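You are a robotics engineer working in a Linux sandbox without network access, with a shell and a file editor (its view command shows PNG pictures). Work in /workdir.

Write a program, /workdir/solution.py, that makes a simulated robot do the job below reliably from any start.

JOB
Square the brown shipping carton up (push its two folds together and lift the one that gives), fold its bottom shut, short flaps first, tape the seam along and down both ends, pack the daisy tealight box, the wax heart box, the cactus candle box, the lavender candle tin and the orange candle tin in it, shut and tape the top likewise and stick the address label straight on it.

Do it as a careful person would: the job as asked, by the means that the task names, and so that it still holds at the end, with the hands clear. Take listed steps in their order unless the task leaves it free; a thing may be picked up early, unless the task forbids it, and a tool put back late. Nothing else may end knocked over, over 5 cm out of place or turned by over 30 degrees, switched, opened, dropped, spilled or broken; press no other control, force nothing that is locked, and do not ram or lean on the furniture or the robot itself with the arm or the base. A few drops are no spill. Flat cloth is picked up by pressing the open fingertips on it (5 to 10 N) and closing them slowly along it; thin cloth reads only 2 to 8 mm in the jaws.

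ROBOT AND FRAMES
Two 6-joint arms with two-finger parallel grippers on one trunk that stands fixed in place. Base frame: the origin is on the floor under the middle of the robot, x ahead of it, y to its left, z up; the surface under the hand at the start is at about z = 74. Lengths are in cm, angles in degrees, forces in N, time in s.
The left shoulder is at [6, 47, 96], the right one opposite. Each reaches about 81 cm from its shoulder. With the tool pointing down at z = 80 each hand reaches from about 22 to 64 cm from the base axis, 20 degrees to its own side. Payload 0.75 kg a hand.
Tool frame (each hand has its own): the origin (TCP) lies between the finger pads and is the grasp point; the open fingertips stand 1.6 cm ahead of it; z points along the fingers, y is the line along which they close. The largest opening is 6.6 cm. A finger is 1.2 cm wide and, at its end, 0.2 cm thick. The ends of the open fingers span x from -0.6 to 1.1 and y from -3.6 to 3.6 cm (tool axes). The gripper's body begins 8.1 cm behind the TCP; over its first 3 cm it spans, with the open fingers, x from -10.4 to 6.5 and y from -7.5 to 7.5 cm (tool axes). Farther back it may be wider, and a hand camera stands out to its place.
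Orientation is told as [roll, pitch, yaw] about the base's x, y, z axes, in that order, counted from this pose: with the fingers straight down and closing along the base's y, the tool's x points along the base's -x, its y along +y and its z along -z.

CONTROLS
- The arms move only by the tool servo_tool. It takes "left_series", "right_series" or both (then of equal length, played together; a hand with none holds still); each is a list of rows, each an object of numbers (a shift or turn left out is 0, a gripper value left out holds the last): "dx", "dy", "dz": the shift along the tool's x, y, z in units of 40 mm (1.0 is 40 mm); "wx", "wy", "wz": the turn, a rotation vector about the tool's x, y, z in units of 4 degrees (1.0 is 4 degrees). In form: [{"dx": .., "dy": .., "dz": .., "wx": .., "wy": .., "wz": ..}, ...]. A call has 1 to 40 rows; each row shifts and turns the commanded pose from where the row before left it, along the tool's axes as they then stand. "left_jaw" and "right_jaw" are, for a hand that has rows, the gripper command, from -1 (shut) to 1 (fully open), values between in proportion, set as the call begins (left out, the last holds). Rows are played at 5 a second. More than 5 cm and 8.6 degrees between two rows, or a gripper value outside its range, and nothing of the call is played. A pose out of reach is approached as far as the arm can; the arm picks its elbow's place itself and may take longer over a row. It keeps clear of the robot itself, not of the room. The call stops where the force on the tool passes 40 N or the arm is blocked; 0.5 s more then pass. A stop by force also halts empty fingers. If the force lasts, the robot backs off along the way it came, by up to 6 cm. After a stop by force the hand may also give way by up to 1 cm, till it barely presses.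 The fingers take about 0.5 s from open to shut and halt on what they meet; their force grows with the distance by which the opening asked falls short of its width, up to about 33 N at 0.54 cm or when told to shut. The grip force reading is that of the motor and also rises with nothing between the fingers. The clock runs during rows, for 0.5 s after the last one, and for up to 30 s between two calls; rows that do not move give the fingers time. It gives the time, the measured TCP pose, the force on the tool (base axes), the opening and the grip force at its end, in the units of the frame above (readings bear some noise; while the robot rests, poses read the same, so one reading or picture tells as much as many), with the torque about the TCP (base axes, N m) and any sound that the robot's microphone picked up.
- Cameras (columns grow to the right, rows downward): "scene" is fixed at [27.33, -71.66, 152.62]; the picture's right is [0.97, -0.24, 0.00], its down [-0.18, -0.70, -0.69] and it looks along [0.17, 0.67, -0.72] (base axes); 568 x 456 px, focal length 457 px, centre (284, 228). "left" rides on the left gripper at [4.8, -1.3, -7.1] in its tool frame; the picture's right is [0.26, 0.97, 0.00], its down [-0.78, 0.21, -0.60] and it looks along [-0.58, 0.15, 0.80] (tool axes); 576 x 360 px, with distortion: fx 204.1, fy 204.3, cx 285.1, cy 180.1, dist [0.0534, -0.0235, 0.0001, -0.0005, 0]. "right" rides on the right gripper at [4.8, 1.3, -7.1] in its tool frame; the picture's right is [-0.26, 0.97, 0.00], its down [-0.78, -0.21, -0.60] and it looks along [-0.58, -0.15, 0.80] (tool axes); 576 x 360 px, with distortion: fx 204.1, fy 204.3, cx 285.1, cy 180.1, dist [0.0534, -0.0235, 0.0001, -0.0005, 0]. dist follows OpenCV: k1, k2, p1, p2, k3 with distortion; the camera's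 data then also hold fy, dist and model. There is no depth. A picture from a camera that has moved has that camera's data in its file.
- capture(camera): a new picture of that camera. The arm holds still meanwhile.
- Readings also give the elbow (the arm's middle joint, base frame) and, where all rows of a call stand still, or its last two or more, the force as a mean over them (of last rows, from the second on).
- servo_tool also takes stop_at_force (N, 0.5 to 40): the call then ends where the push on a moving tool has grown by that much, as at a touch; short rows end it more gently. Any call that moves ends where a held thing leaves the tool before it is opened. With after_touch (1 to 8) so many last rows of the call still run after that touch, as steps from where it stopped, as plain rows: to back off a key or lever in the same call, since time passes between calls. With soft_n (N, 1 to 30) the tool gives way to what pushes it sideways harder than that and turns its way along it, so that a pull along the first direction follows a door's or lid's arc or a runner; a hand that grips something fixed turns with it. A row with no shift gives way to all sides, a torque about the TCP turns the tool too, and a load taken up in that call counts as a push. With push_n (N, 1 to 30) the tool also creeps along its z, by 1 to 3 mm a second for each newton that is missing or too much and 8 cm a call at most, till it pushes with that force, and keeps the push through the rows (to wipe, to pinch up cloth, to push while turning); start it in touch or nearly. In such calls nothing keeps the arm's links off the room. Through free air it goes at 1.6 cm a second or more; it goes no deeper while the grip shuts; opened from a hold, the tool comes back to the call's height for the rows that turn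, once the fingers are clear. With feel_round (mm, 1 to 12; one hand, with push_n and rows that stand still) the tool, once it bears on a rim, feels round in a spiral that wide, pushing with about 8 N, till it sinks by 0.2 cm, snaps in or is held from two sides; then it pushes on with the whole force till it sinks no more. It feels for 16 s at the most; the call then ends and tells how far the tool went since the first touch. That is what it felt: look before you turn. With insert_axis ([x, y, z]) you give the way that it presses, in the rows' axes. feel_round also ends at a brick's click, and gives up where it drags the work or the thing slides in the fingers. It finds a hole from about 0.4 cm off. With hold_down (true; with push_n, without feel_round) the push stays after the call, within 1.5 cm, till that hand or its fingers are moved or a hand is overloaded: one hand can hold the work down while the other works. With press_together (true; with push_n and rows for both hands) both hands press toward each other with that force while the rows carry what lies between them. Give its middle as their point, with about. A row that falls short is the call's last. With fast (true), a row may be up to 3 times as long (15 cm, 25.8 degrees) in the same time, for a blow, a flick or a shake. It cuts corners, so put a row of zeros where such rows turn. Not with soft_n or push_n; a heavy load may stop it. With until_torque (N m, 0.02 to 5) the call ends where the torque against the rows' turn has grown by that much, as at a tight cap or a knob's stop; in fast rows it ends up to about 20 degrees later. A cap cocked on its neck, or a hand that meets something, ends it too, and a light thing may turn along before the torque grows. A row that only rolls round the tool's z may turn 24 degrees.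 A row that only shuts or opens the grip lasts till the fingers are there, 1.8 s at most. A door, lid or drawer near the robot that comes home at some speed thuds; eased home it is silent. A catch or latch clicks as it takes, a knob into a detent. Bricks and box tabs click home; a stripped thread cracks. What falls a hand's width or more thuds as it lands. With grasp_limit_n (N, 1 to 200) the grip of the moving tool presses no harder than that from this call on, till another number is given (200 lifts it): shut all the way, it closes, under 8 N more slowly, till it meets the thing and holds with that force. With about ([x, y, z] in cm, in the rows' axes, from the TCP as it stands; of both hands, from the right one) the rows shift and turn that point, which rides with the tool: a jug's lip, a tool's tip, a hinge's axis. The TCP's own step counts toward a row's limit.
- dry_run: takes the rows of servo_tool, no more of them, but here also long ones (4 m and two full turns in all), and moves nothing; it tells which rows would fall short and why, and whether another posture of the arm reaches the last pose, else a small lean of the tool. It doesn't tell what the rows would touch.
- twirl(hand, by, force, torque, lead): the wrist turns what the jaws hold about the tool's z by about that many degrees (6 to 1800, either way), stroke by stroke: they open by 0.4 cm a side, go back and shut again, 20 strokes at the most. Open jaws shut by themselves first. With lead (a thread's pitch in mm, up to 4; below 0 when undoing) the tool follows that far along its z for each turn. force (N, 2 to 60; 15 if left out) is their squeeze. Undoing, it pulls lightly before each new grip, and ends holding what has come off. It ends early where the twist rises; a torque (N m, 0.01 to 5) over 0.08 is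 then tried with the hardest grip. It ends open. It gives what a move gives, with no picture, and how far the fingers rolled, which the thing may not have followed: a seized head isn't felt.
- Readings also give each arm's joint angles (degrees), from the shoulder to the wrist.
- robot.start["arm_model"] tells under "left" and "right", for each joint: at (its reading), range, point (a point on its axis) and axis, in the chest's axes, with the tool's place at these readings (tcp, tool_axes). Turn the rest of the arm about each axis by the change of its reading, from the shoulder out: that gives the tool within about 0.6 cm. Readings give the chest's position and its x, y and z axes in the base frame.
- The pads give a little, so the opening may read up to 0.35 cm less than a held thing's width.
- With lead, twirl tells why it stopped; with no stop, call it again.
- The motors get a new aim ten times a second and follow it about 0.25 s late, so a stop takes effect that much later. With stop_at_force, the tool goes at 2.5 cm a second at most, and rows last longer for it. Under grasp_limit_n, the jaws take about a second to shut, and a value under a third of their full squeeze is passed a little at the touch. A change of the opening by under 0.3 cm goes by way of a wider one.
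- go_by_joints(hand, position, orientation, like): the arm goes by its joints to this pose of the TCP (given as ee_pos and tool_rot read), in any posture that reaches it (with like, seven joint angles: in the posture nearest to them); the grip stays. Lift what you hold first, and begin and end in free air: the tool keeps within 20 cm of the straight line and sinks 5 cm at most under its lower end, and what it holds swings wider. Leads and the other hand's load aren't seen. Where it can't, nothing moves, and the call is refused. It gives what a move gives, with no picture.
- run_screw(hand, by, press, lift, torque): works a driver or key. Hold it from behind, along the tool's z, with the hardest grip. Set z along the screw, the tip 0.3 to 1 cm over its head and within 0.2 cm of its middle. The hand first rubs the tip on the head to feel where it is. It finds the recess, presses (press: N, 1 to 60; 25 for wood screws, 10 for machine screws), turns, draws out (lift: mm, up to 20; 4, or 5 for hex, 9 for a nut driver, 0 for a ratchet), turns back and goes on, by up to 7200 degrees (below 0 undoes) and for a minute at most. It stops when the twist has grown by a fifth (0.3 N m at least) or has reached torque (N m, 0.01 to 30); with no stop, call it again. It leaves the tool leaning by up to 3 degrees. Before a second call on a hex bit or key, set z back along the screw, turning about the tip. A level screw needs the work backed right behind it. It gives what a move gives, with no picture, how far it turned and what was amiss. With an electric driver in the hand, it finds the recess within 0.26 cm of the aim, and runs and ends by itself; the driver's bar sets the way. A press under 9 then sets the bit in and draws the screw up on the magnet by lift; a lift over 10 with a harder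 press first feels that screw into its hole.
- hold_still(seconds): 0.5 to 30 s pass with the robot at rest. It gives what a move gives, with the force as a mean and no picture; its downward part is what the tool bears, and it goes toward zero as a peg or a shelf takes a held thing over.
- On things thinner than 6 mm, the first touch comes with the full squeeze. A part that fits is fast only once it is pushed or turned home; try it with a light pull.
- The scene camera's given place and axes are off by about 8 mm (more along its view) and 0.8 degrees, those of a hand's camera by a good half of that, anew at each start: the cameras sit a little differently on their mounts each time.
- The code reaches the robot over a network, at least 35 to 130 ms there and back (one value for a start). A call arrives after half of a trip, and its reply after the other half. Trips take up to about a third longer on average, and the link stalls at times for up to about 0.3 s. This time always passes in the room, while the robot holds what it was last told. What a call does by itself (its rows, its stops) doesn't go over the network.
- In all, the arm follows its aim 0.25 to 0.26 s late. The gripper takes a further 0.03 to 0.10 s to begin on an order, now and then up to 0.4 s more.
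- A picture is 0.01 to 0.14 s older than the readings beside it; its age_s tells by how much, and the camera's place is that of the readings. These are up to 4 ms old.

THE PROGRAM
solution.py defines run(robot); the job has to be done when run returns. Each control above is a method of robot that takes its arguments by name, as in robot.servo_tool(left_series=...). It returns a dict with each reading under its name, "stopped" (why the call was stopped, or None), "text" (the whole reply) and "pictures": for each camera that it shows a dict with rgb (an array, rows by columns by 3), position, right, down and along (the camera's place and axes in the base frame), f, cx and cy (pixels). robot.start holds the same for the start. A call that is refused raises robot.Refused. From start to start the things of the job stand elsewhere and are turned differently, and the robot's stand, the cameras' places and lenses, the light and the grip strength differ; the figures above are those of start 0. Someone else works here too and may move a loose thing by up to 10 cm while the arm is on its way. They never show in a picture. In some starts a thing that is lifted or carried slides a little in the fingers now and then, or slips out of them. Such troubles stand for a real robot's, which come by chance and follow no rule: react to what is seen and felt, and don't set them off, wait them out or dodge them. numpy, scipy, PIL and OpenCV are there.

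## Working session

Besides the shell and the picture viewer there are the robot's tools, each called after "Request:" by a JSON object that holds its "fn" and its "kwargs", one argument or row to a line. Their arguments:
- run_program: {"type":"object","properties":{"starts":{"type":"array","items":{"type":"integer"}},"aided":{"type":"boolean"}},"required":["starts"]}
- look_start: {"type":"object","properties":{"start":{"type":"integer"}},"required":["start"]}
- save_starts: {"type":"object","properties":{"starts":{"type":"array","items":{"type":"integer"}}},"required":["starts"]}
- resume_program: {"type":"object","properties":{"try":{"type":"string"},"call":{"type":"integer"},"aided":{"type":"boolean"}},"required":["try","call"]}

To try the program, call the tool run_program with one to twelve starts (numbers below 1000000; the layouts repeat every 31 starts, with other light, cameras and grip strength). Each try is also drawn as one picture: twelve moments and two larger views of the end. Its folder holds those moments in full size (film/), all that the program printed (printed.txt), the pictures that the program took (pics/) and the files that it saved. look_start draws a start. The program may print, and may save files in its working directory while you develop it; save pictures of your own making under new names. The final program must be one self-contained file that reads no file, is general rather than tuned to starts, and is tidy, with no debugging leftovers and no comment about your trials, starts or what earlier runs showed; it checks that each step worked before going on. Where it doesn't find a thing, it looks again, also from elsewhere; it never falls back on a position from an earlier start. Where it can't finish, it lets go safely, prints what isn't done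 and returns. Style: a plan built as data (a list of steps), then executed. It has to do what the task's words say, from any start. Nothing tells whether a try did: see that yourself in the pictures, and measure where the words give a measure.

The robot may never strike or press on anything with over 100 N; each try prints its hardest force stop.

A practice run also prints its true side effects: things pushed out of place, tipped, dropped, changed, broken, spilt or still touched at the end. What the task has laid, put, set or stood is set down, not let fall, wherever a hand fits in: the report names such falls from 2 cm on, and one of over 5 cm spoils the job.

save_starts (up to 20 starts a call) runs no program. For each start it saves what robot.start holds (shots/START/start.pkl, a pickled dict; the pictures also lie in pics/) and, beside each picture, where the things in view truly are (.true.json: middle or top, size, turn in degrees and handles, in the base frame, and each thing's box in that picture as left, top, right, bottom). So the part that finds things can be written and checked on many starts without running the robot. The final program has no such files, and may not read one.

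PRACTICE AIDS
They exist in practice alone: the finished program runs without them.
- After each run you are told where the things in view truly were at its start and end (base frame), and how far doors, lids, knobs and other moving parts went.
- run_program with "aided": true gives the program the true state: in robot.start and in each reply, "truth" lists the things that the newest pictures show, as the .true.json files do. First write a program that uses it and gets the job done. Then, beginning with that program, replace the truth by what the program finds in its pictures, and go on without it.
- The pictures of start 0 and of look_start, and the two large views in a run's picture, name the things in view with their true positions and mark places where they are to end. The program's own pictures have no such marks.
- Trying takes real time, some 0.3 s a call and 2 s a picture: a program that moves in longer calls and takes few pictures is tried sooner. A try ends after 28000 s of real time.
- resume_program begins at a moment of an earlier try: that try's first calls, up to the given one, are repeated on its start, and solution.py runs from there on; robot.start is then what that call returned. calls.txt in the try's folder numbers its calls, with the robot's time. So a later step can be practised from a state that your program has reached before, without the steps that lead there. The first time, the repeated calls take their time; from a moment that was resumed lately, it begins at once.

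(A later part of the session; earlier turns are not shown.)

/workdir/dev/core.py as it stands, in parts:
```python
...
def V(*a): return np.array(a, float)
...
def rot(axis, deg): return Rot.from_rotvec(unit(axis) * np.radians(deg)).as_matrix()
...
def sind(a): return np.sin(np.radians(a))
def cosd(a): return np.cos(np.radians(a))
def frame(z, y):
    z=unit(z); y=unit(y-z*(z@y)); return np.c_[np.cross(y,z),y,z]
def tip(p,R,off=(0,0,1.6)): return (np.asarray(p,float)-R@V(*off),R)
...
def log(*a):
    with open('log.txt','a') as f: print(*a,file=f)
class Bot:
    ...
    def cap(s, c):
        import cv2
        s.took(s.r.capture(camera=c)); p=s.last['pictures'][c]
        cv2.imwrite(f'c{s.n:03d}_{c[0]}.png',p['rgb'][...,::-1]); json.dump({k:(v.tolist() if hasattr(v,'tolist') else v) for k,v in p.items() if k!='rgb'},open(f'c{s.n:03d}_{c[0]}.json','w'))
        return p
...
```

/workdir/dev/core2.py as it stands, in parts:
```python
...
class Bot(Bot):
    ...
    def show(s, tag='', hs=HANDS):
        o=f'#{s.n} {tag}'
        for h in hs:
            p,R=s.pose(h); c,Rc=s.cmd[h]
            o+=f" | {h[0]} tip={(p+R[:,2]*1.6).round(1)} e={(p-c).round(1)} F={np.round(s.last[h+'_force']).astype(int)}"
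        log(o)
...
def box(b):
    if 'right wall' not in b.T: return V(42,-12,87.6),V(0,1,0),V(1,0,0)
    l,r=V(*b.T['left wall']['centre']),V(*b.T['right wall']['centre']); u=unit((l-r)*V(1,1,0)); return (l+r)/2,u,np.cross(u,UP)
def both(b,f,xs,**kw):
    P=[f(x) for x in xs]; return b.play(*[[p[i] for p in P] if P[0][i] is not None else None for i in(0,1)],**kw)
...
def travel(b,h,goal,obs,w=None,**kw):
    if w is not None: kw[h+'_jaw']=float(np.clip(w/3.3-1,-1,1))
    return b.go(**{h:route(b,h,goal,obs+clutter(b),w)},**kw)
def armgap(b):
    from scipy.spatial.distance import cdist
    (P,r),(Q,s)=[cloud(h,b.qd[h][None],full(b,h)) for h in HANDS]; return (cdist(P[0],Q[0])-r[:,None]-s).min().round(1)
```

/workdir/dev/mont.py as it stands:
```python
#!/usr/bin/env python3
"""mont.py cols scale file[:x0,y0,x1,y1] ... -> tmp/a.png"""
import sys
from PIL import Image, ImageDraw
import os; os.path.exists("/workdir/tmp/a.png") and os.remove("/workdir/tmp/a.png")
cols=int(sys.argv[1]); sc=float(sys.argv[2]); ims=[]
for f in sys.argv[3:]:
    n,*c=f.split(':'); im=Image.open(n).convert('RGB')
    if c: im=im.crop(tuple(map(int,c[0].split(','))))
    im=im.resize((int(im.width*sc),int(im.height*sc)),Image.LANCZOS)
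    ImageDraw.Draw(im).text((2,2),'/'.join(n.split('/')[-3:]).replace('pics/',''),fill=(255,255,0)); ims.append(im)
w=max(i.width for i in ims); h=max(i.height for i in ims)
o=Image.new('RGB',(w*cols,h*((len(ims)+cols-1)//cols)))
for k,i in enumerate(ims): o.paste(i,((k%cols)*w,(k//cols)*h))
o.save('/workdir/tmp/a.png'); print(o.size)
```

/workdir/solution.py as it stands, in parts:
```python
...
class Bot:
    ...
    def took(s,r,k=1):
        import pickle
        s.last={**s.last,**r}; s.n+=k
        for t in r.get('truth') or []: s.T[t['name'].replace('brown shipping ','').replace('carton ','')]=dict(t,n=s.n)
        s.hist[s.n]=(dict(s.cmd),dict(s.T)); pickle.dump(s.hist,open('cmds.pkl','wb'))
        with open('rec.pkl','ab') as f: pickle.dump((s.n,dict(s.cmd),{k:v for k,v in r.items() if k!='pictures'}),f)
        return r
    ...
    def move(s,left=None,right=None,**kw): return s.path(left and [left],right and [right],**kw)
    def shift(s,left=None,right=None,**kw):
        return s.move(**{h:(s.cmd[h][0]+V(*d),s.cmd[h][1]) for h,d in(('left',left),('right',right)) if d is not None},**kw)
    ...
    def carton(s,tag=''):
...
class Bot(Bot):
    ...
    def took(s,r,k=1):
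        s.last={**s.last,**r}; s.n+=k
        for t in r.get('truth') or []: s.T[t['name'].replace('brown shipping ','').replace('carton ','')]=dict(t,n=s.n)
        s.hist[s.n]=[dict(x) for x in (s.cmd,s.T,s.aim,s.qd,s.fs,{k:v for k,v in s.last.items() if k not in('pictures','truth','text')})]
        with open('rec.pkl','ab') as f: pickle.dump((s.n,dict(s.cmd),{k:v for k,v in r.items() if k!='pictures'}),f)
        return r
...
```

```bash
cd /workdir && dev/lg runs/020_start11; ls runs/020_start11 runs/020_start11/pics runs/020_start11/film; cat dev/mock.py; dev/lg runs/019_start11; python3 -c "
import json
d=json.load(open('shots/11/pics/000_scene.true.json'))
for t in d['things']: print(t)
"
```

```text
#41 | l tip=[ 28. -11.4 97.9] e=[-0.2 -0.1 -0.5] F=[-7 11 -2] | r tip=[51.8 -9.6 98.4] e=[ 0.3 -0.1 -1. ] F=[18 6 2]
#41 t=73.4 carton [31.6, -12.9, 87.6] yaw -90.0 tilt 90 | lW [40.3, -0.5, 87.6] 91.3 | lB 72 rB 72 fB 3 bB 3 fT 1
#42 30 t=75.8 carton [31.0, -13.0, 87.6] yaw -100.0 tilt 90 | lW [41.7, -2.5, 87.6] 89.9 | lB 72 rB 72 fB 8 bB 8 lT -0 fT 1
9.9
 TEXT 43 ['stopped in row 5 (left hand): the force on the tool passed its limit at 40 N (the readings are from after the stop); the commanded pose is now the measured one']
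STOP stopped in row 5 (left hand): the force on the tool passed its limit at 40 N (the readings are from after the stop); the commanded pose is now the measured one
#44 | l tip=[ 29.1 -12.2 98.2] e=[0. 0. 0.] F=[ 2 -6 3] | r tip=[ 50.2 -14. 98.9] e=[0. 0. 0.] F=[-7 -5 -2]
#44 t=77.3 carton [31.2, -13.3, 87.6] yaw -104.0 tilt 90 | lW [42.5, -3.5, 87.7] 89.9 | lB 72 rB 72 fB 8 bB 8 lT -0 fT 0
ABORT stopped
runs/020_start11:
c041_s.json
c041_s.png
c044_s.json
c044_s.png
calls.txt
cmds.pkl
film
film.png
log.txt
pics
printed.txt
rec.pkl
solution.py

runs/020_start11/film:
00_57s.png
01_57s.png
02_62s.png
03_62s.png
04_68s.png
05_68s.png
06_74s.png
07_74s.png
08_77s.png
09_77s.png
10_78s.png
11_78s.png

runs/020_start11/pics:
054_scene.json
054_scene.png
057_scene.json
057_scene.png
import sys,os,pickle,runpy,numpy as np
os.makedirs('/workdir/tmp/mock',exist_ok=True); os.chdir('/workdir/tmp/mock'); os.system('rm -f *')
S=runpy.run_path('/workdir/solution.py')
class M:
    start=pickle.load(open('/workdir/runs/012_start11/rec.pkl','rb'))[2]
    def servo_tool(s,**k): return dict(text='clock',stopped=None)
    hold_still=servo_tool
m=M(); B=S['Bot']; B.cap=lambda s,c:s.took({}); B.show=B.carton=B.roller=lambda *a:0
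if 'RESUME' in S: m.start={}
b=B(m,**S.get('RESUME',{}))
try: S['main'](b); print('mock ok',b.n)
except RuntimeError as e:
    import traceback; print(e,[(f.name,f.line[:70]) for f in traceback.extract_tb(e.__traceback__)[1:3]])
os.system('cat log.txt 2>/dev/null')
#34 120 t=60.6 carton [32.4, -13.3, 87.6] yaw -84.0 tilt 90 | lW [39.9, -0.5, 87.6] 88.6 | lB 123 rB 120 fB 0 bB 0 lT -0
#34 | l tip=[40.3 -4.6 90.3] e=[-0.1 -0.4 -0. ] F=[ 11 -16 4] | r tip=[ 41.8 -20.3 90.5] e=[-0.2 0.5 0.2] F=[1 2 8]
#35 140 t=62.1 carton [32.4, -13.3, 87.6] yaw -84.0 tilt 90 | lW [39.8, -0.4, 87.6] 89.2 | lB 136 rB 136 fB -1 bB 0 lT -0
#35 | l tip=[40.1 -3.9 89.6] e=[-0.2 -0.7 0.2] F=[ 13 -20 4] | r tip=[ 41.9 -21.1 89.8] e=[-0.2 0.8 0.4] F=[ 2 6 12]
#37 rel t=64.5 carton [32.6, -13.2, 87.6] yaw -84.0 tilt 90 | lW [40.0, -0.3, 87.6] 88.8 | lB 72 rB 72 fB -1 bB 0 lT -0 fT 2
#41 | l tip=[ 27.1 -12. 100.8] e=[-1.1 -0.2 -0.3] F=[-16 16 -1] | r tip=[ 51.3 -10.3 99.4] e=[ 0.6 -0.6 -0.2] F=[18 3 1]
#41 t=69.7 carton [39.9, -17.4, 87.6] yaw -45.0 tilt 90 | lW [37.6, -2.8, 87.7] 87.7 | lB 72 rB 72 fB 0 bB 0 bT 1
 TEXT 42 ['stopped in row 7 (left hand): the force on the tool passed its limit at 40 N (the readings are from after the stop); the commanded pose is now the measured one']
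STOP stopped in row 7 (left hand): the force on the tool passed its limit at 40 N (the readings are from after the stop); the commanded pose is now the measured one
#43 | l tip=[ 29.4 -11.6 100.5] e=[0. 0. 0.] F=[ 7 -8 2] | r tip=[ 49.8 -12.5 99.4] e=[0. 0. 0.] F=[-6 -4 -2]
#43 t=71.8 carton [42.0, -17.3, 87.6] yaw -57.0 tilt 90 | lW [42.9, -2.6, 87.6] 87.6 | lB 72 rB 72 fB -0 bB 0 fT 1
ABORT stopped
{'name': 'brown shipping carton', 'centre': [41.7, -11.5, 74.2], 'size': [24.0, 10.1, 0.4], 'yaw': -84.0, 'tilt': 0, 'foot_top_z': [74.0, 74.3], 'box': [252, 224, 368, 274]}
{'name': 'daisy tealight box', 'centre': [42.2, 21.9, 75.2], 'size': [9.0, 4.6, 2.4], 'yaw': -75.0, 'tilt': 0, 'foot_top_z': [74.0, 76.4], 'box': [113, 275, 181, 334]}
{'name': 'brown shipping carton inside', 'top': [37.3, -11.9, 82.8], 'size': [22.8, 15.8], 'yaw': -84.0}
{'name': 'wax heart box', 'centre': [33.7, 25.1, 75.3], 'size': [7.5, 5.0, 2.6], 'yaw': -82.0, 'tilt': 0, 'foot_top_z': [74.0, 76.6], 'box': [119, 321, 187, 382]}
{'name': 'cactus candle box', 'centre': [31.8, 11.5, 76.0], 'size': [5.2, 5.2, 4.0], 'yaw': -38.0, 'tilt': 0, 'foot_top_z': [74.0, 78.0], 'box': [223, 289, 263, 335]}
{'name': 'lavender candle tin', 'centre': [46.2, 9.4, 75.9], 'size': [5.4, 5.4, 3.8], 'yaw': -85.0, 'tilt': 0, 'foot_top_z': [74.0, 77.8], 'box': [189, 233, 224, 271]}
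{'name': 'orange candle tin', 'centre': [59.5, 24.9, 75.9], 'size': [5.4, 5.4, 3.8], 'yaw': 122.0, 'tilt': 0, 'foot_top_z': [74.0, 77.8], 'box': [65, 226, 103, 264]}
{'name': 'address label', 'centre': [57.1, 12.1, 81.5], 'size': [7.6, 11.4, 0.0], 'yaw': -80.0, 'tilt': 0, 'foot_top_z': [81.4, 81.6], 'box': [118, 174, 196, 224]}
{'name': 'brown shipping carton left bottom flap', 'centre': [32.4, -8.9, 74.9], 'handles': [[29.2, -11.9, 75.0]], 'moves': 'turns', 'axis': [0.1, -0.99, 0.03], 'pivot': [36.7, -8.5, 74.9], 'now': 0.0, 'shut_open': [90.0, 0.0], 'box': [293, 223, 401, 300]}
{'name': 'brown shipping carton front bottom flap', 'centre': [32.4, -12.4, 74.2], 'handles': [[28.5, -8.9, 74.2]], 'moves': 'turns', 'axis': [-0.1, 1.0, 0.0], 'pivot': [36.7, -12.0, 74.2], 'now': 0.0, 'shut_open': [90.0, 0.0], 'box': [294, 225, 429, 303]}
{'name': 'brown shipping carton left wall', 'centre': [41.4, -8.0, 74.9], 'moves': 'turns', 'axis': [-1.0, -0.1, 0.0], 'pivot': [42.2, -16.5, 75.0], 'now': 2.0, 'shut_open': [90.0, 0.0], 'box': [254, 197, 364, 271]}
{'name': 'brown shipping carton back bottom flap', 'centre': [34.0, -29.3, 75.2], 'handles': [[30.9, -33.5, 75.2]], 'moves': 'turns', 'axis': [0.1, -1.0, 0.0], 'pivot': [38.3, -28.9, 75.2], 'now': 0.0, 'shut_open': [90.0, 0.0], 'box': [367, 171, 488, 249]}
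{'name': 'brown shipping carton left top flap', 'centre': [50.3, -7.1, 74.9], 'handles': [[53.8, -6.8, 74.9]], 'moves': 'turns', 'axis': [-0.1, 0.99, -0.03], 'pivot': [46.0, -7.6, 74.9], 'now': 0.0, 'shut_open': [90.0, 0.0], 'box': [225, 177, 325, 240]}
{'name': 'label feeder', 'centre': [59.7, 12.6, 77.7], 'size': [12.0, 11.8, 7.5], 'yaw': -80.0, 'tilt': 0, 'foot_top_z': [74.0, 81.5], 'box': [99, 164, 198, 254]}
{'name': 'brown shipping carton front top flap', 'centre': [51.1, -10.6, 74.2], 'handles': [[54.5, -10.3, 74.2]], 'moves': 'turns', 'axis': [0.1, -1.0, 0.0], 'pivot': [46.8, -11.0, 74.2], 'now': 0.0, 'shut_open': [90.0, 0.0], 'box': [224, 178, 324, 240]}
{'name': 'brown shipping carton back wall', 'centre': [43.4, -28.4, 75.2], 'moves': 'turns', 'axis': [-1.0, -0.1, 0.0], 'pivot': [44.5, -40.4, 75.0], 'now': 178.0, 'shut_open': [90.0, 0.0], 'box': [324, 149, 451, 224]}
```

View /workdir/start0/pics/000_scene.png

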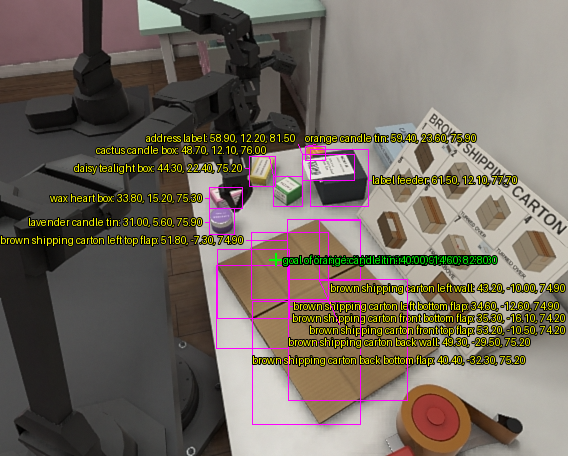

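```bash
cd /workdir && dev/mont.py 2 2 runs/020_start11/c041_s.png:150,0,500,300 runs/020_start11/c044_s.png:150,0,500,300
```

```text
(1400, 600)
```

View /workdir/tmp/a.png

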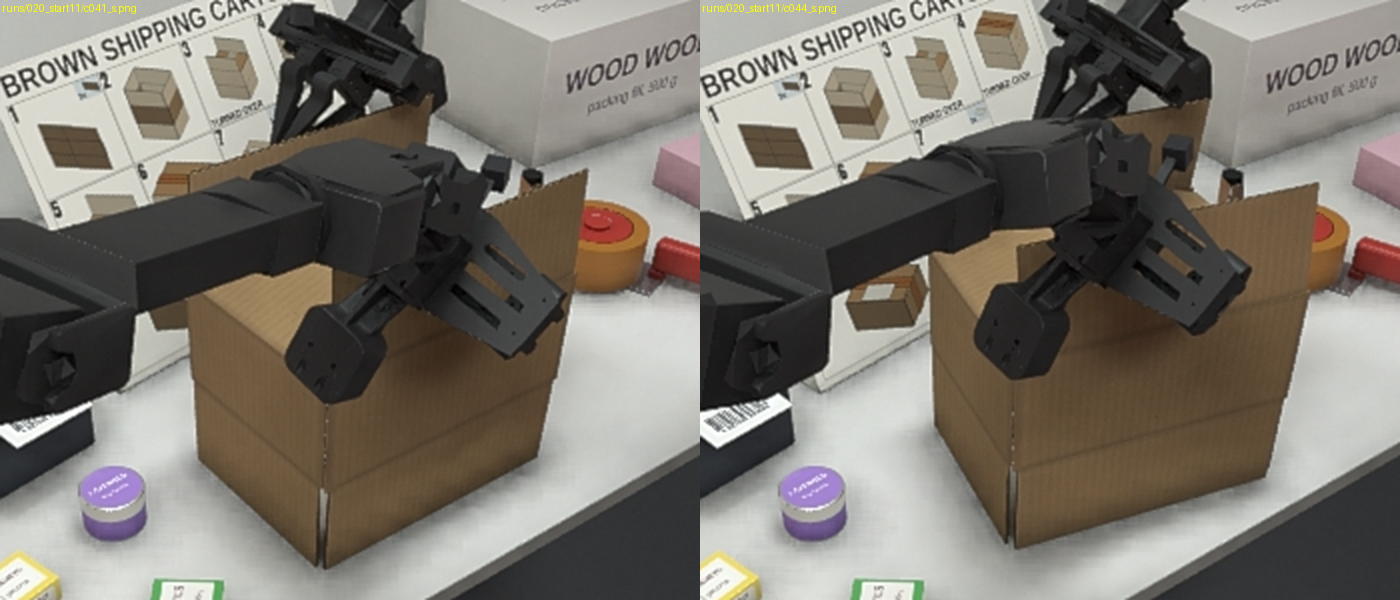

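```bash
cd /workdir && python3 -c "
import pickle
H=pickle.load(open('runs/019_start11/cmds.pkl','rb'))
for n in (37,):
  for k,t in H[n][1].items():
    if 'flap' in k or 'wall' in k or k in('carton','inside'): print(k,{a:b for a,b in t.items() if a not in('name','box','moves','shut_open')})
"; sed -n '/^RESUME/,$p' runs/019_start11/solution.py
cat > dev/e9.py <<'E'
RESUME=dict(start=11,n0=35,cmds='019_start11')
def main(b):
    P=dict(b.cmd)
    for T in (10,30,60,120):
        for k in range(max(1,T//30)): b.took(b.r.hold_still(seconds=min(T,30)))
        b.carton('held'); b.shift(UP*7,UP*7,v=2); b.carton(f'rel {T}'); b.took(b.r.hold_still(seconds=3)); b.carton(); b.move(**P,v=1)
E
dev/mk e9.py
```

```text
carton {'centre': [32.6, -13.2, 87.6], 'size': [24.0, 10.1, 0.4], 'yaw': -84.0, 'tilt': 90, 'foot_top_z': [82.6, 92.7], 'n': 37}
inside {'top': [41.2, -12.3, 92.1], 'size': [22.8, 15.8], 'yaw': -84.0, 'n': 37}
left bottom flap {'centre': [40.3, -4.4, 93.7], 'handles': [[43.3, -7.5, 94.7]], 'axis': [1.0, 0.08, 0.0], 'pivot': [40.0, -0.3, 92.3], 'now': 71.9, 'n': 37}
front bottom flap {'centre': [32.5, -13.2, 97.0], 'handles': [[32.0, -9.3, 100.5]], 'axis': [-0.1, 0.99, 0.0], 'pivot': [32.6, -13.2, 92.7], 'now': -1.0, 'n': 37}
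left wall {'centre': [40.0, -0.3, 87.6], 'axis': [0.0, 0.0, 1.0], 'pivot': [48.5, 0.2, 87.6], 'now': 88.8, 'n': 37}
back bottom flap {'centre': [49.9, -11.7, 97.0], 'handles': [[50.3, -15.6, 100.5]], 'axis': [0.1, -0.99, 0.0], 'pivot': [49.9, -11.7, 92.7], 'now': 0.0, 'n': 37}
left top flap {'centre': [40.0, -0.3, 78.7], 'handles': [[40.0, -0.3, 75.2]], 'axis': [-1.0, -0.08, 0.0], 'pivot': [40.0, -0.3, 83.0], 'now': -0.0, 'n': 37}
front top flap {'centre': [32.7, -13.1, 78.3], 'handles': [[32.8, -13.1, 74.8]], 'axis': [0.1, -0.99, 0.0], 'pivot': [32.6, -13.2, 82.6], 'now': 1.6, 'n': 37}
back wall {'centre': [49.9, -11.7, 87.6], 'axis': [0.0, 0.0, 1.0], 'pivot': [50.9, -23.6, 87.6], 'now': 91.2, 'n': 37}
back top flap {'centre': [50.9, -10.6, 91.4], 'handles': [[54.4, -10.3, 91.4]], 'axis': [-0.1, 0.99, 0.0], 'pivot': [46.6, -11.1, 91.4], 'now': 0.0, 'n': 7}
right wall {'centre': [42.2, -24.6, 87.6], 'axis': [0.0, 0.0, 1.0], 'pivot': [33.7, -25.2, 87.6], 'now': 89.2, 'n': 35}
right bottom flap {'centre': [42.1, -20.5, 93.7], 'handles': [[39.1, -17.4, 94.8]], 'axis': [-1.0, -0.08, 0.0], 'pivot': [42.5, -24.5, 92.3], 'now': 71.7, 'n': 37}
RESUME=dict(start=11,n0=32,cmds='018_start11')
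def main(b):
    c,u,v=box(b)
    def short(a,r=5,gap=.2):
        RL=frame(-UP-.45*u,-v); RR=frame(-UP+.45*u,v)
        d=lambda s:c+UP*4.7+s*u*12.15+r*(UP*cosd(a)-s*u*sind(a))+gap*(s*u*cosd(a)+UP*sind(a))
        return tip(d(1),RL,(0,0,1.6)),tip(d(-1),RR,(0,0,1.6))
    b.move(*short(35,6)); both(b,lambda a:short(a,6-(a-35)/50),np.linspace(35,120,10)); b.carton(120); b.show()
    both(b,lambda a:short(a,4),(125,130,135,140)); b.carton(140); b.show(); b.cap('scene')
    both(b,lambda a:short(a,5),np.linspace(130,30,8)); b.carton('rel')
    RL=frame(-UP-.9*u,-v); RR=frame(-UP+.9*u,v)
    def long(a,r=7,gap=.2):
        d=lambda s:c+UP*5.05+s*v*8.65+r*(UP*cosd(a)-s*v*sind(a))+gap*(s*v*cosd(a)+UP*sind(a))+u*2
        return tip(d(-1),rot(u,25*cosd(a))@RL,(0,-3.5,1.6)),tip(d(1),rot(u,-25*cosd(a))@RR,(0,0,1.6))
    l,r=long(0,7,3); up=lambda p,d:(p[0]+d,p[1])
    b.shift(u*8+UP*2,-u*8+UP*2); b.path([up(l,u*13),l],[up(r,-u*18),r],right_jaw=-.9); b.move(*long(0,7,1),v=1); b.cap('scene'); b.show(); b.carton()
    for a in range(0,90,30):
        both(b,long,np.linspace(a,a+30,8)); b.carton(a+30)
    b.show(); b.cap('scene')
    b.move(left=tip(c+UP*5.5+u*4,RL),v=.7); b.carton(); b.move(left=tip(c+UP*4.9+u*4,RL),v=.7); b.show(); b.carton()
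    b.shift(right=UP*6-u*10); b.cap('scene'); b.show(); b.carton()
mock ok 55
```

Request:
{"fn": "resume_program", "kwargs": {
  "try": "019_start11",
  "call": 35,
  "aided": true
}}

```text
start 11: the program ran to its end; ended at 315 s after 20 calls; force stops 0; side effects: parcel left bottom is still touched; parcel right bottom is still touched; picture: runs/021_start11/film.png
truly, at the start (base frame, cm): brown shipping carton middle [41.7, -11.5, 74.2], turned -84.0 degrees; daisy tealight box middle [42.2, 21.9, 75.2], turned -75.0 degrees; brown shipping carton inside top [37.3, -11.9, 82.8], turned -84.0 degrees; wax heart box middle [33.7, 25.1, 75.3], turned -82.0 degrees; cactus candle box middle [31.8, 11.5, 76.0], turned -38.0 degrees; lavender candle tin middle [46.2, 9.4, 75.9], turned -85.0 degrees; orange candle tin middle [59.5, 24.9, 75.9], turned 122.0 degrees; address label middle [57.1, 12.1, 81.5], turned -80.0 degrees; brown shipping carton left bottom flap middle [32.4, -8.9, 74.9], turned to 0.0 degrees (shut 90.0, open 0.0); brown shipping carton front bottom flap middle [32.4, -12.4, 74.2], turned to 0.0 degrees (shut 90.0, open 0.0); brown shipping carton left wall middle [41.4, -8.0, 74.9], turned to 2.0 degrees (shut 90.0, open 0.0); brown shipping carton back bottom flap middle [34.0, -29.3, 75.2], turned to 0.0 degrees (shut 90.0, open 0.0); brown shipping carton left top flap middle [50.3, -7.1, 74.9], turned to 0.0 degrees (shut 90.0, open 0.0); label feeder middle [59.7, 12.6, 77.7], turned -80.0 degrees; brown shipping carton front top flap middle [51.1, -10.6, 74.2], turned to 0.0 degrees (shut 90.0, open 0.0); brown shipping carton back wall middle [43.4, -28.4, 75.2], turned to 178.0 degrees (shut 90.0,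 open 0.0)
truly, at the end (base frame, cm): brown shipping carton middle [32.4, -13.1, 87.6], turned -83.0 degrees; daisy tealight box middle [42.2, 21.9, 75.2], turned -75.0 degrees; brown shipping carton inside top [41.0, -12.0, 92.1], turned -83.0 degrees; wax heart box middle [33.7, 25.1, 75.3], turned -82.0 degrees; cactus candle box middle [31.8, 11.5, 76.0], turned -38.0 degrees; lavender candle tin middle [46.2, 9.4, 75.9], turned -85.0 degrees; orange candle tin middle [59.5, 24.9, 75.9], turned 122.0 degrees; address label middle [57.1, 12.1, 81.5], turned -80.0 degrees; brown shipping carton left bottom flap middle [39.8, -3.2, 89.2], turned to 135.7 degrees (shut 90.0, open 0.0); brown shipping carton right bottom flap middle [42.3, -21.4, 89.2], turned to 135.8 degrees (shut 90.0, open 0.0); brown shipping carton left wall middle [39.5, -0.2, 87.6], turned to 87.8 degrees (shut 90.0, open 0.0); brown shipping carton right wall middle [42.6, -24.4, 87.6], turned to 87.8 degrees (shut 90.0, open 0.0); brown shipping carton left top flap middle [39.5, -0.2, 78.6], turned to -0.0 degrees (shut 90.0, open 0.0); brown shipping carton right top flap middle [42.6, -24.4, 78.6], turned to -0.0 degrees (shut 90.0, open 0.0); brown shipping carton back wall middle [49.7, -11.6, 87.6], turned to 92.2 degrees (shut 90.0, open 0.0); brown shipping carton front bottom flap middle [32.3, -13.1, 97.0], turned to -0.7 degrees (shut 90.0, open 0.0)
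truly, parts that move: brown shipping carton left bottom flap turns from 90 (shut) to 0 (open) degrees: 0 at the start, 0 to 136.2 on the way, 135.7 at the end; brown shipping carton front bottom flap turns from 90 (shut) to 0 (open) degrees: 0 at the start, -0.9 to 0.5 on the way, -0.7 at the end; brown shipping carton left wall turns from 90 (shut) to 0 (open) degrees: 2 at the start, 2 to 89.2 on the way, 87.8 at the end; brown shipping carton back bottom flap turns from 90 (shut) to 0 (open) degrees: 0 at the start, 0 to 0 on the way, 0 at the end; brown shipping carton left top flap turns from 90 (shut) to 0 (open) degrees: 0 at the start, 0 to 0 on the way, -0 at the end; brown shipping carton front top flap turns from 90 (shut) to 0 (open) degrees: 0 at the start, 0 to 0 on the way, 0 at the end; brown shipping carton back wall turns from 90 (shut) to 0 (open) degrees: 178 at the start, 90.8 to 178 on the way, 92.2 at the end; brown shipping carton right bottom flap turns from 90 (shut) to 0 (open) degrees: 47 at the start, 47 to 135.9 on the way, 135.8 at the end
```

```bash
cd /workdir && dev/lg
```

```text
#36 held t=72.7 carton [32.4, -13.3, 87.6] yaw -84.0 tilt 90 | lW [39.8, -0.4, 87.6] 89.2 | lB 136 rB 135 fB -1 lT -0 rT -0
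#37 rel 10 t=74.1 carton [32.5, -13.0, 87.6] yaw -84.0 tilt 90 | lW [39.8, -0.2, 87.6] 87.8 | lB 82 rB 82 fB -1 bB 0 lT -0
#38 t=77.7 carton [32.5, -13.0, 87.6] yaw -84.0 tilt 90 | lW [39.8, -0.2, 87.6] 87.8 | lB 82 rB 82 fB -1 bB 0 lT -0
#40 held t=110.4 carton [32.6, -13.0, 87.6] yaw -84.0 tilt 90 | lW [39.9, -0.2, 87.6] 87.8 | lB 136 rB 135 fB -1 lT -0 rT -0
#41 rel 30 t=111.8 carton [32.4, -13.0, 87.6] yaw -83.0 tilt 90 | lW [39.7, -0.2, 87.6] 87.7 | lB 82 rB 91 fB -1 bB 0 lT -0
#42 t=115.4 carton [32.4, -13.0, 87.6] yaw -83.0 tilt 90 | lW [39.7, -0.2, 87.6] 87.7 | lB 82 rB 91 fB -1 bB 0 lT -0
#45 held t=178.7 carton [32.4, -13.1, 87.6] yaw -83.0 tilt 90 | lW [39.7, -0.3, 87.6] 87.9 | lB 136 rB 135 fB -1 lT -0 rT -0
#46 rel 60 t=180.1 carton [32.3, -13.1, 87.6] yaw -83.0 tilt 90 | lW [39.5, -0.2, 87.6] 87.7 | lB 83 rB 90 fB -1 bB 0 lT -0
#47 t=183.7 carton [32.3, -13.1, 87.6] yaw -83.0 tilt 90 | lW [39.5, -0.2, 87.6] 87.7 | lB 82 rB 90 fB -1 bB 0 lT -0
#52 held t=308.2 carton [32.4, -13.1, 87.6] yaw -83.0 tilt 90 | lW [39.6, -0.2, 87.6] 87.8 | lB 136 rB 135 fB -1 lT -0 rT -0
#53 rel 120 t=309.7 carton [32.2, -13.1, 87.6] yaw -83.0 tilt 90 | lW [39.4, -0.3, 87.6] 87.7 | lB 84 rB 89 fB -1 bB 0 lT -0
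#54 t=313.3 carton [32.2, -13.1, 87.6] yaw -83.0 tilt 90 | lW [39.4, -0.3, 87.6] 87.7 | lB 82 rB 89 fB -1 bB 0 lT -0
```

```bash
cd /workdir
cat > dev/e8.py <<'E'
RESUME=dict(start=11,n0=38,cmds='021_start11')
def main(b):
    c,u,v=box(b); t=b.T['carton']; u=-V(cosd(t['yaw']),sind(t['yaw']),0); v=np.cross(u,UP)
    F=np.c_[u,v,UP]; obs=[(c-UP*3,F,V(12.3,8.8,10.6))]+[(c+s*v*8.65,F,V(12,.2,13.6)) for s in(-1,1)]
    RL=frame(-UP-1.*u,-v); RR=frame(-UP+1.15*u,v)
    def long(a,r=7.5,gap=.2):
        d=lambda s:c+UP*5.05+s*v*8.65+r*(UP*cosd(a)-s*v*sind(a))+gap*(s*v*cosd(a)+UP*sind(a))+u*(2+s*1.5)
        return tip(d(-1),rot(u,-14*cosd(a))@RL,(0.6,-3.5,1.6)),tip(d(1),RR,(0.3,-.9*cosd(a),1.6))
    l,r=long(0,7.5,2.5)
    travel(b,'left',l,obs); travel(b,'right',r,obs,.3); b.move(*long(0,7.5,1),v=1); b.cap('scene'); b.show(); b.carton()
    for a in range(0,40,8):
        both(b,long,np.linspace(a,a+8,4)); b.carton(a+8); b.show()
    for a in range(40,90,25):
        both(b,long,np.linspace(a,a+25,8)); b.carton(a+25); log(armgap(b))
    b.show(); b.cap('scene')
    b.move(left=tip(c+UP*5.9+u*4,RL),v=.7); b.carton(); log(armgap(b)); b.move(left=tip(c+UP*5.2+u*4,RL),v=.7); b.show(); b.carton()
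    b.shift(right=UP*6-u*10); b.cap('scene'); b.show(); b.carton()
E
dev/mk e8.py
```

```text
-0.1
0.4
0.6
mock ok 54
```

Request:
{"fn": "resume_program", "kwargs": {
  "try": "021_start11",
  "call": 38,
  "aided": true
}}

```text
start 11: the program ran to its end; ended at 104 s after 16 calls; force stops 0; side effects: parcel back bottom is still touched; parcel front bottom is still touched; picture: runs/022_start11/film.png
truly, at the start (base frame, cm): brown shipping carton middle [41.7, -11.5, 74.2], turned -84.0 degrees; daisy tealight box middle [42.2, 21.9, 75.2], turned -75.0 degrees; brown shipping carton inside top [37.3, -11.9, 82.8], turned -84.0 degrees; wax heart box middle [33.7, 25.1, 75.3], turned -82.0 degrees; cactus candle box middle [31.8, 11.5, 76.0], turned -38.0 degrees; lavender candle tin middle [46.2, 9.4, 75.9], turned -85.0 degrees; orange candle tin middle [59.5, 24.9, 75.9], turned 122.0 degrees; address label middle [57.1, 12.1, 81.5], turned -80.0 degrees; brown shipping carton left bottom flap middle [32.4, -8.9, 74.9], turned to 0.0 degrees (shut 90.0, open 0.0); brown shipping carton front bottom flap middle [32.4, -12.4, 74.2], turned to 0.0 degrees (shut 90.0, open 0.0); brown shipping carton left wall middle [41.4, -8.0, 74.9], turned to 2.0 degrees (shut 90.0, open 0.0); brown shipping carton back bottom flap middle [34.0, -29.3, 75.2], turned to 0.0 degrees (shut 90.0, open 0.0); brown shipping carton left top flap middle [50.3, -7.1, 74.9], turned to 0.0 degrees (shut 90.0, open 0.0); label feeder middle [59.7, 12.6, 77.7], turned -80.0 degrees; brown shipping carton front top flap middle [51.1, -10.6, 74.2], turned to 0.0 degrees (shut 90.0, open 0.0); brown shipping carton back wall middle [43.4, -28.4, 75.2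], turned to 178.0 degrees (shut 90.0, open 0.0)
truly, at the end (base frame, cm): brown shipping carton middle [31.1, -11.7, 87.6], turned -94.0 degrees; daisy tealight box middle [42.2, 21.9, 75.2], turned -75.0 degrees; brown shipping carton inside top [39.7, -12.3, 92.1], turned -94.0 degrees; wax heart box middle [33.7, 25.1, 75.3], turned -82.0 degrees; cactus candle box middle [31.8, 11.5, 76.0], turned -38.0 degrees; lavender candle tin middle [46.2, 9.4, 75.9], turned -85.0 degrees; orange candle tin middle [59.5, 24.9, 75.9], turned 122.0 degrees; address label middle [57.1, 12.1, 81.5], turned -80.0 degrees; brown shipping carton left bottom flap middle [40.2, -4.6, 92.3], turned to 89.6 degrees (shut 90.0, open 0.0); brown shipping carton front bottom flap middle [35.4, -12.0, 92.9], turned to 87.4 degrees (shut 90.0, open 0.0); brown shipping carton back bottom flap middle [44.1, -12.9, 92.9], turned to 87.1 degrees (shut 90.0, open 0.0); brown shipping carton right bottom flap middle [39.3, -20.3, 92.3], turned to 89.6 degrees (shut 90.0, open 0.0); brown shipping carton left wall middle [40.5, -0.3, 87.6], turned to 88.8 degrees (shut 90.0, open 0.0); brown shipping carton back wall middle [48.4, -13.2, 87.6], turned to 91.2 degrees (shut 90.0, open 0.0); brown shipping carton left top flap middle [40.5, -0.3, 78.6], turned to -0.0 degrees (shut 90.0, open 0.0); brown shipping carton front top flap middle [31.1, -11.7, 78.3], turned to 0.3 degrees (shut 90.0, open 0.0)
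truly, parts that move: brown shipping carton left bottom flap turns from 90 (shut) to 0 (open) degrees: 0 at the start, 0 to 135.6 on the way, 89.6 at the end; brown shipping carton front bottom flap turns from 90 (shut) to 0 (open) degrees: 0 at the start, -0.9 to 90.3 on the way, 87.4 at the end; brown shipping carton left wall turns from 90 (shut) to 0 (open) degrees: 2 at the start, 2 to 90.7 on the way, 88.8 at the end; brown shipping carton back bottom flap turns from 90 (shut) to 0 (open) degrees: 0 at the start, 0 to 90 on the way, 87.1 at the end; brown shipping carton left top flap turns from 90 (shut) to 0 (open) degrees: 0 at the start, 0 to 0 on the way, -0 at the end; brown shipping carton front top flap turns from 90 (shut) to 0 (open) degrees: 0 at the start, 0 to 6 on the way, 0.3 at the end; brown shipping carton back wall turns from 90 (shut) to 0 (open) degrees: 178 at the start, 89.3 to 178 on the way, 91.2 at the end; brown shipping carton right bottom flap turns from 90 (shut) to 0 (open) degrees: 47 at the start, 47 to 135.5 on the way, 89.6 at the end
```

```bash
cd /workdir && dev/lg
```

```text
#42 | l tip=[ 28. -12.9 98.4] e=[-0.2 -0.1 -0.5] F=[-6 12 -1] | r tip=[51.6 -8.1 99. ] e=[ 0.3 -0.1 -0.9] F=[19 7 1]
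#42 t=87.2 carton [31.6, -12.9, 87.6] yaw -87.0 tilt 90 | lW [39.6, -0.3, 87.6] 90.0 | lB 82 rB 82 fB 4 bB 4 fT 1
#43 8 t=88.7 carton [31.3, -12.8, 87.6] yaw -90.0 tilt 90 | lW [40.0, -0.6, 87.6] 90.7 | lB 82 rB 82 fB 12 bB 12 fT 1
#43 | l tip=[ 29.2 -12.8 98.4] e=[-0.8 -0.3 -0.5] F=[-9 12 -2] | r tip=[50.1 -8.8 98.8] e=[ 0.7 -0.6 -1.1] F=[20 5 0]
#44 16 t=90.2 carton [31.2, -12.6, 87.6] yaw -91.0 tilt 90 | lW [40.2, -0.6, 87.6] 90.0 | lB 82 rB 82 fB 18 bB 17 fT 1
#44 | l tip=[ 30. -12.8 98.2] e=[-1. -0.3 -0.4] F=[-12 14 0] | r tip=[49.3 -9.1 98.7] e=[ 0.9 -0.8 -1. ] F=[20 3 0]
#45 24 t=91.6 carton [31.0, -12.8, 87.6] yaw -92.0 tilt 90 | lW [40.2, -1.0, 87.6] 89.9 | lB 82 rB 82 fB 20 bB 19 fT 1
#45 | l tip=[ 30.1 -13. 98.3] e=[-1.9 -0.6 -0.1] F=[-16 17 1] | r tip=[48.8 -9.6 98.6] e=[ 1.3 -1.2 -0.8] F=[24 3 0]
#46 32 t=93.0 carton [30.8, -13.0, 87.6] yaw -93.0 tilt 90 | lW [40.2, -1.4, 87.6] 89.9 | lB 83 rB 83 fB 22 bB 22 fT 2
#46 | l tip=[ 30.1 -13.3 98.2] e=[-2.7 -1. 0.3] F=[-23 19 3] | r tip=[ 48.3 -10. 98.6] e=[ 1.8 -1.5 -0.3] F=[28 2 1]
#47 40 t=94.4 carton [30.7, -13.3, 87.6] yaw -93.0 tilt 90 | lW [40.1, -1.6, 87.7] 89.9 | lB 84 rB 84 fB 25 bB 25 lT -0 fT 3
#47 | l tip=[ 30.3 -13.6 98.1] e=[-3.4 -1.3 0.7] F=[-23 17 6] | r tip=[ 47.7 -10.3 98.4] e=[ 2.2 -1.7 0.1] F=[31 2 3]
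#48 65 t=96.6 carton [29.8, -12.8, 87.6] yaw -92.0 tilt 90 | lW [38.8, -0.8, 87.6] 89.8 | lB 89 rB 89 fB 73 bB 56 fT 6
2.0
#49 90 t=98.8 carton [30.5, -12.8, 87.6] yaw -92.0 tilt 90 | lW [39.5, -0.8, 87.6] 90.2 | lB 90 rB 90 fB 90 bB 84 fT 2
0.3
#49 | l tip=[ 35.9 -12.4 93.1] e=[-0.5 -0.5 0.7] F=[-10 10 6] | r tip=[42.8 -9.3 93.9] e=[ 0.8 -0.4 1.2] F=[ 5 -3 15]
#51 t=101.4 carton [31.0, -11.7, 87.6] yaw -94.0 tilt 90 | lW [40.4, -0.3, 87.6] 88.9 | lB 90 rB 90 fB 78 bB 90 fT 1
1.2
#52 | l tip=[38.2 -9.9 93.5] e=[-2.5 -1.5 0.6] F=[-7 -7 8] | r tip=[42.9 -9.2 93.2] e=[ 0.9 -0.3 0.6] F=[9 0 9]
#52 t=102.4 carton [31.1, -11.7, 87.6] yaw -94.0 tilt 90 | lW [40.5, -0.2, 87.6] 89.0 | lB 90 rB 90 fB 84 bB 90 fT 0
#54 | l tip=[40.7 -8.6 93.4] e=[-0. -0.2 0.6] F=[ 2 -3 10] | r tip=[ 42.9 -19. 98.1] e=[-0.1 -0.1 -0.5] F=[ 5 3 -4]
#54 t=103.9 carton [31.1, -11.7, 87.6] yaw -94.0 tilt 90 | lW [40.5, -0.3, 87.6] 88.8 | lB 90 rB 90 fB 87 bB 87 lT -0
```

```bash
cd /workdir && ls runs/022_start11; dev/mont.py 2 1.4 runs/022_start11/c050_s.png runs/022_start11/c054_s.png
```

```text
c042_s.json
c042_s.png
c050_s.json
c050_s.png
c054_s.json
c054_s.png
calls.txt
cmds.pkl
film
film.png
log.txt
pics
printed.txt
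rec.pkl
solution.py
(1590, 638)
```

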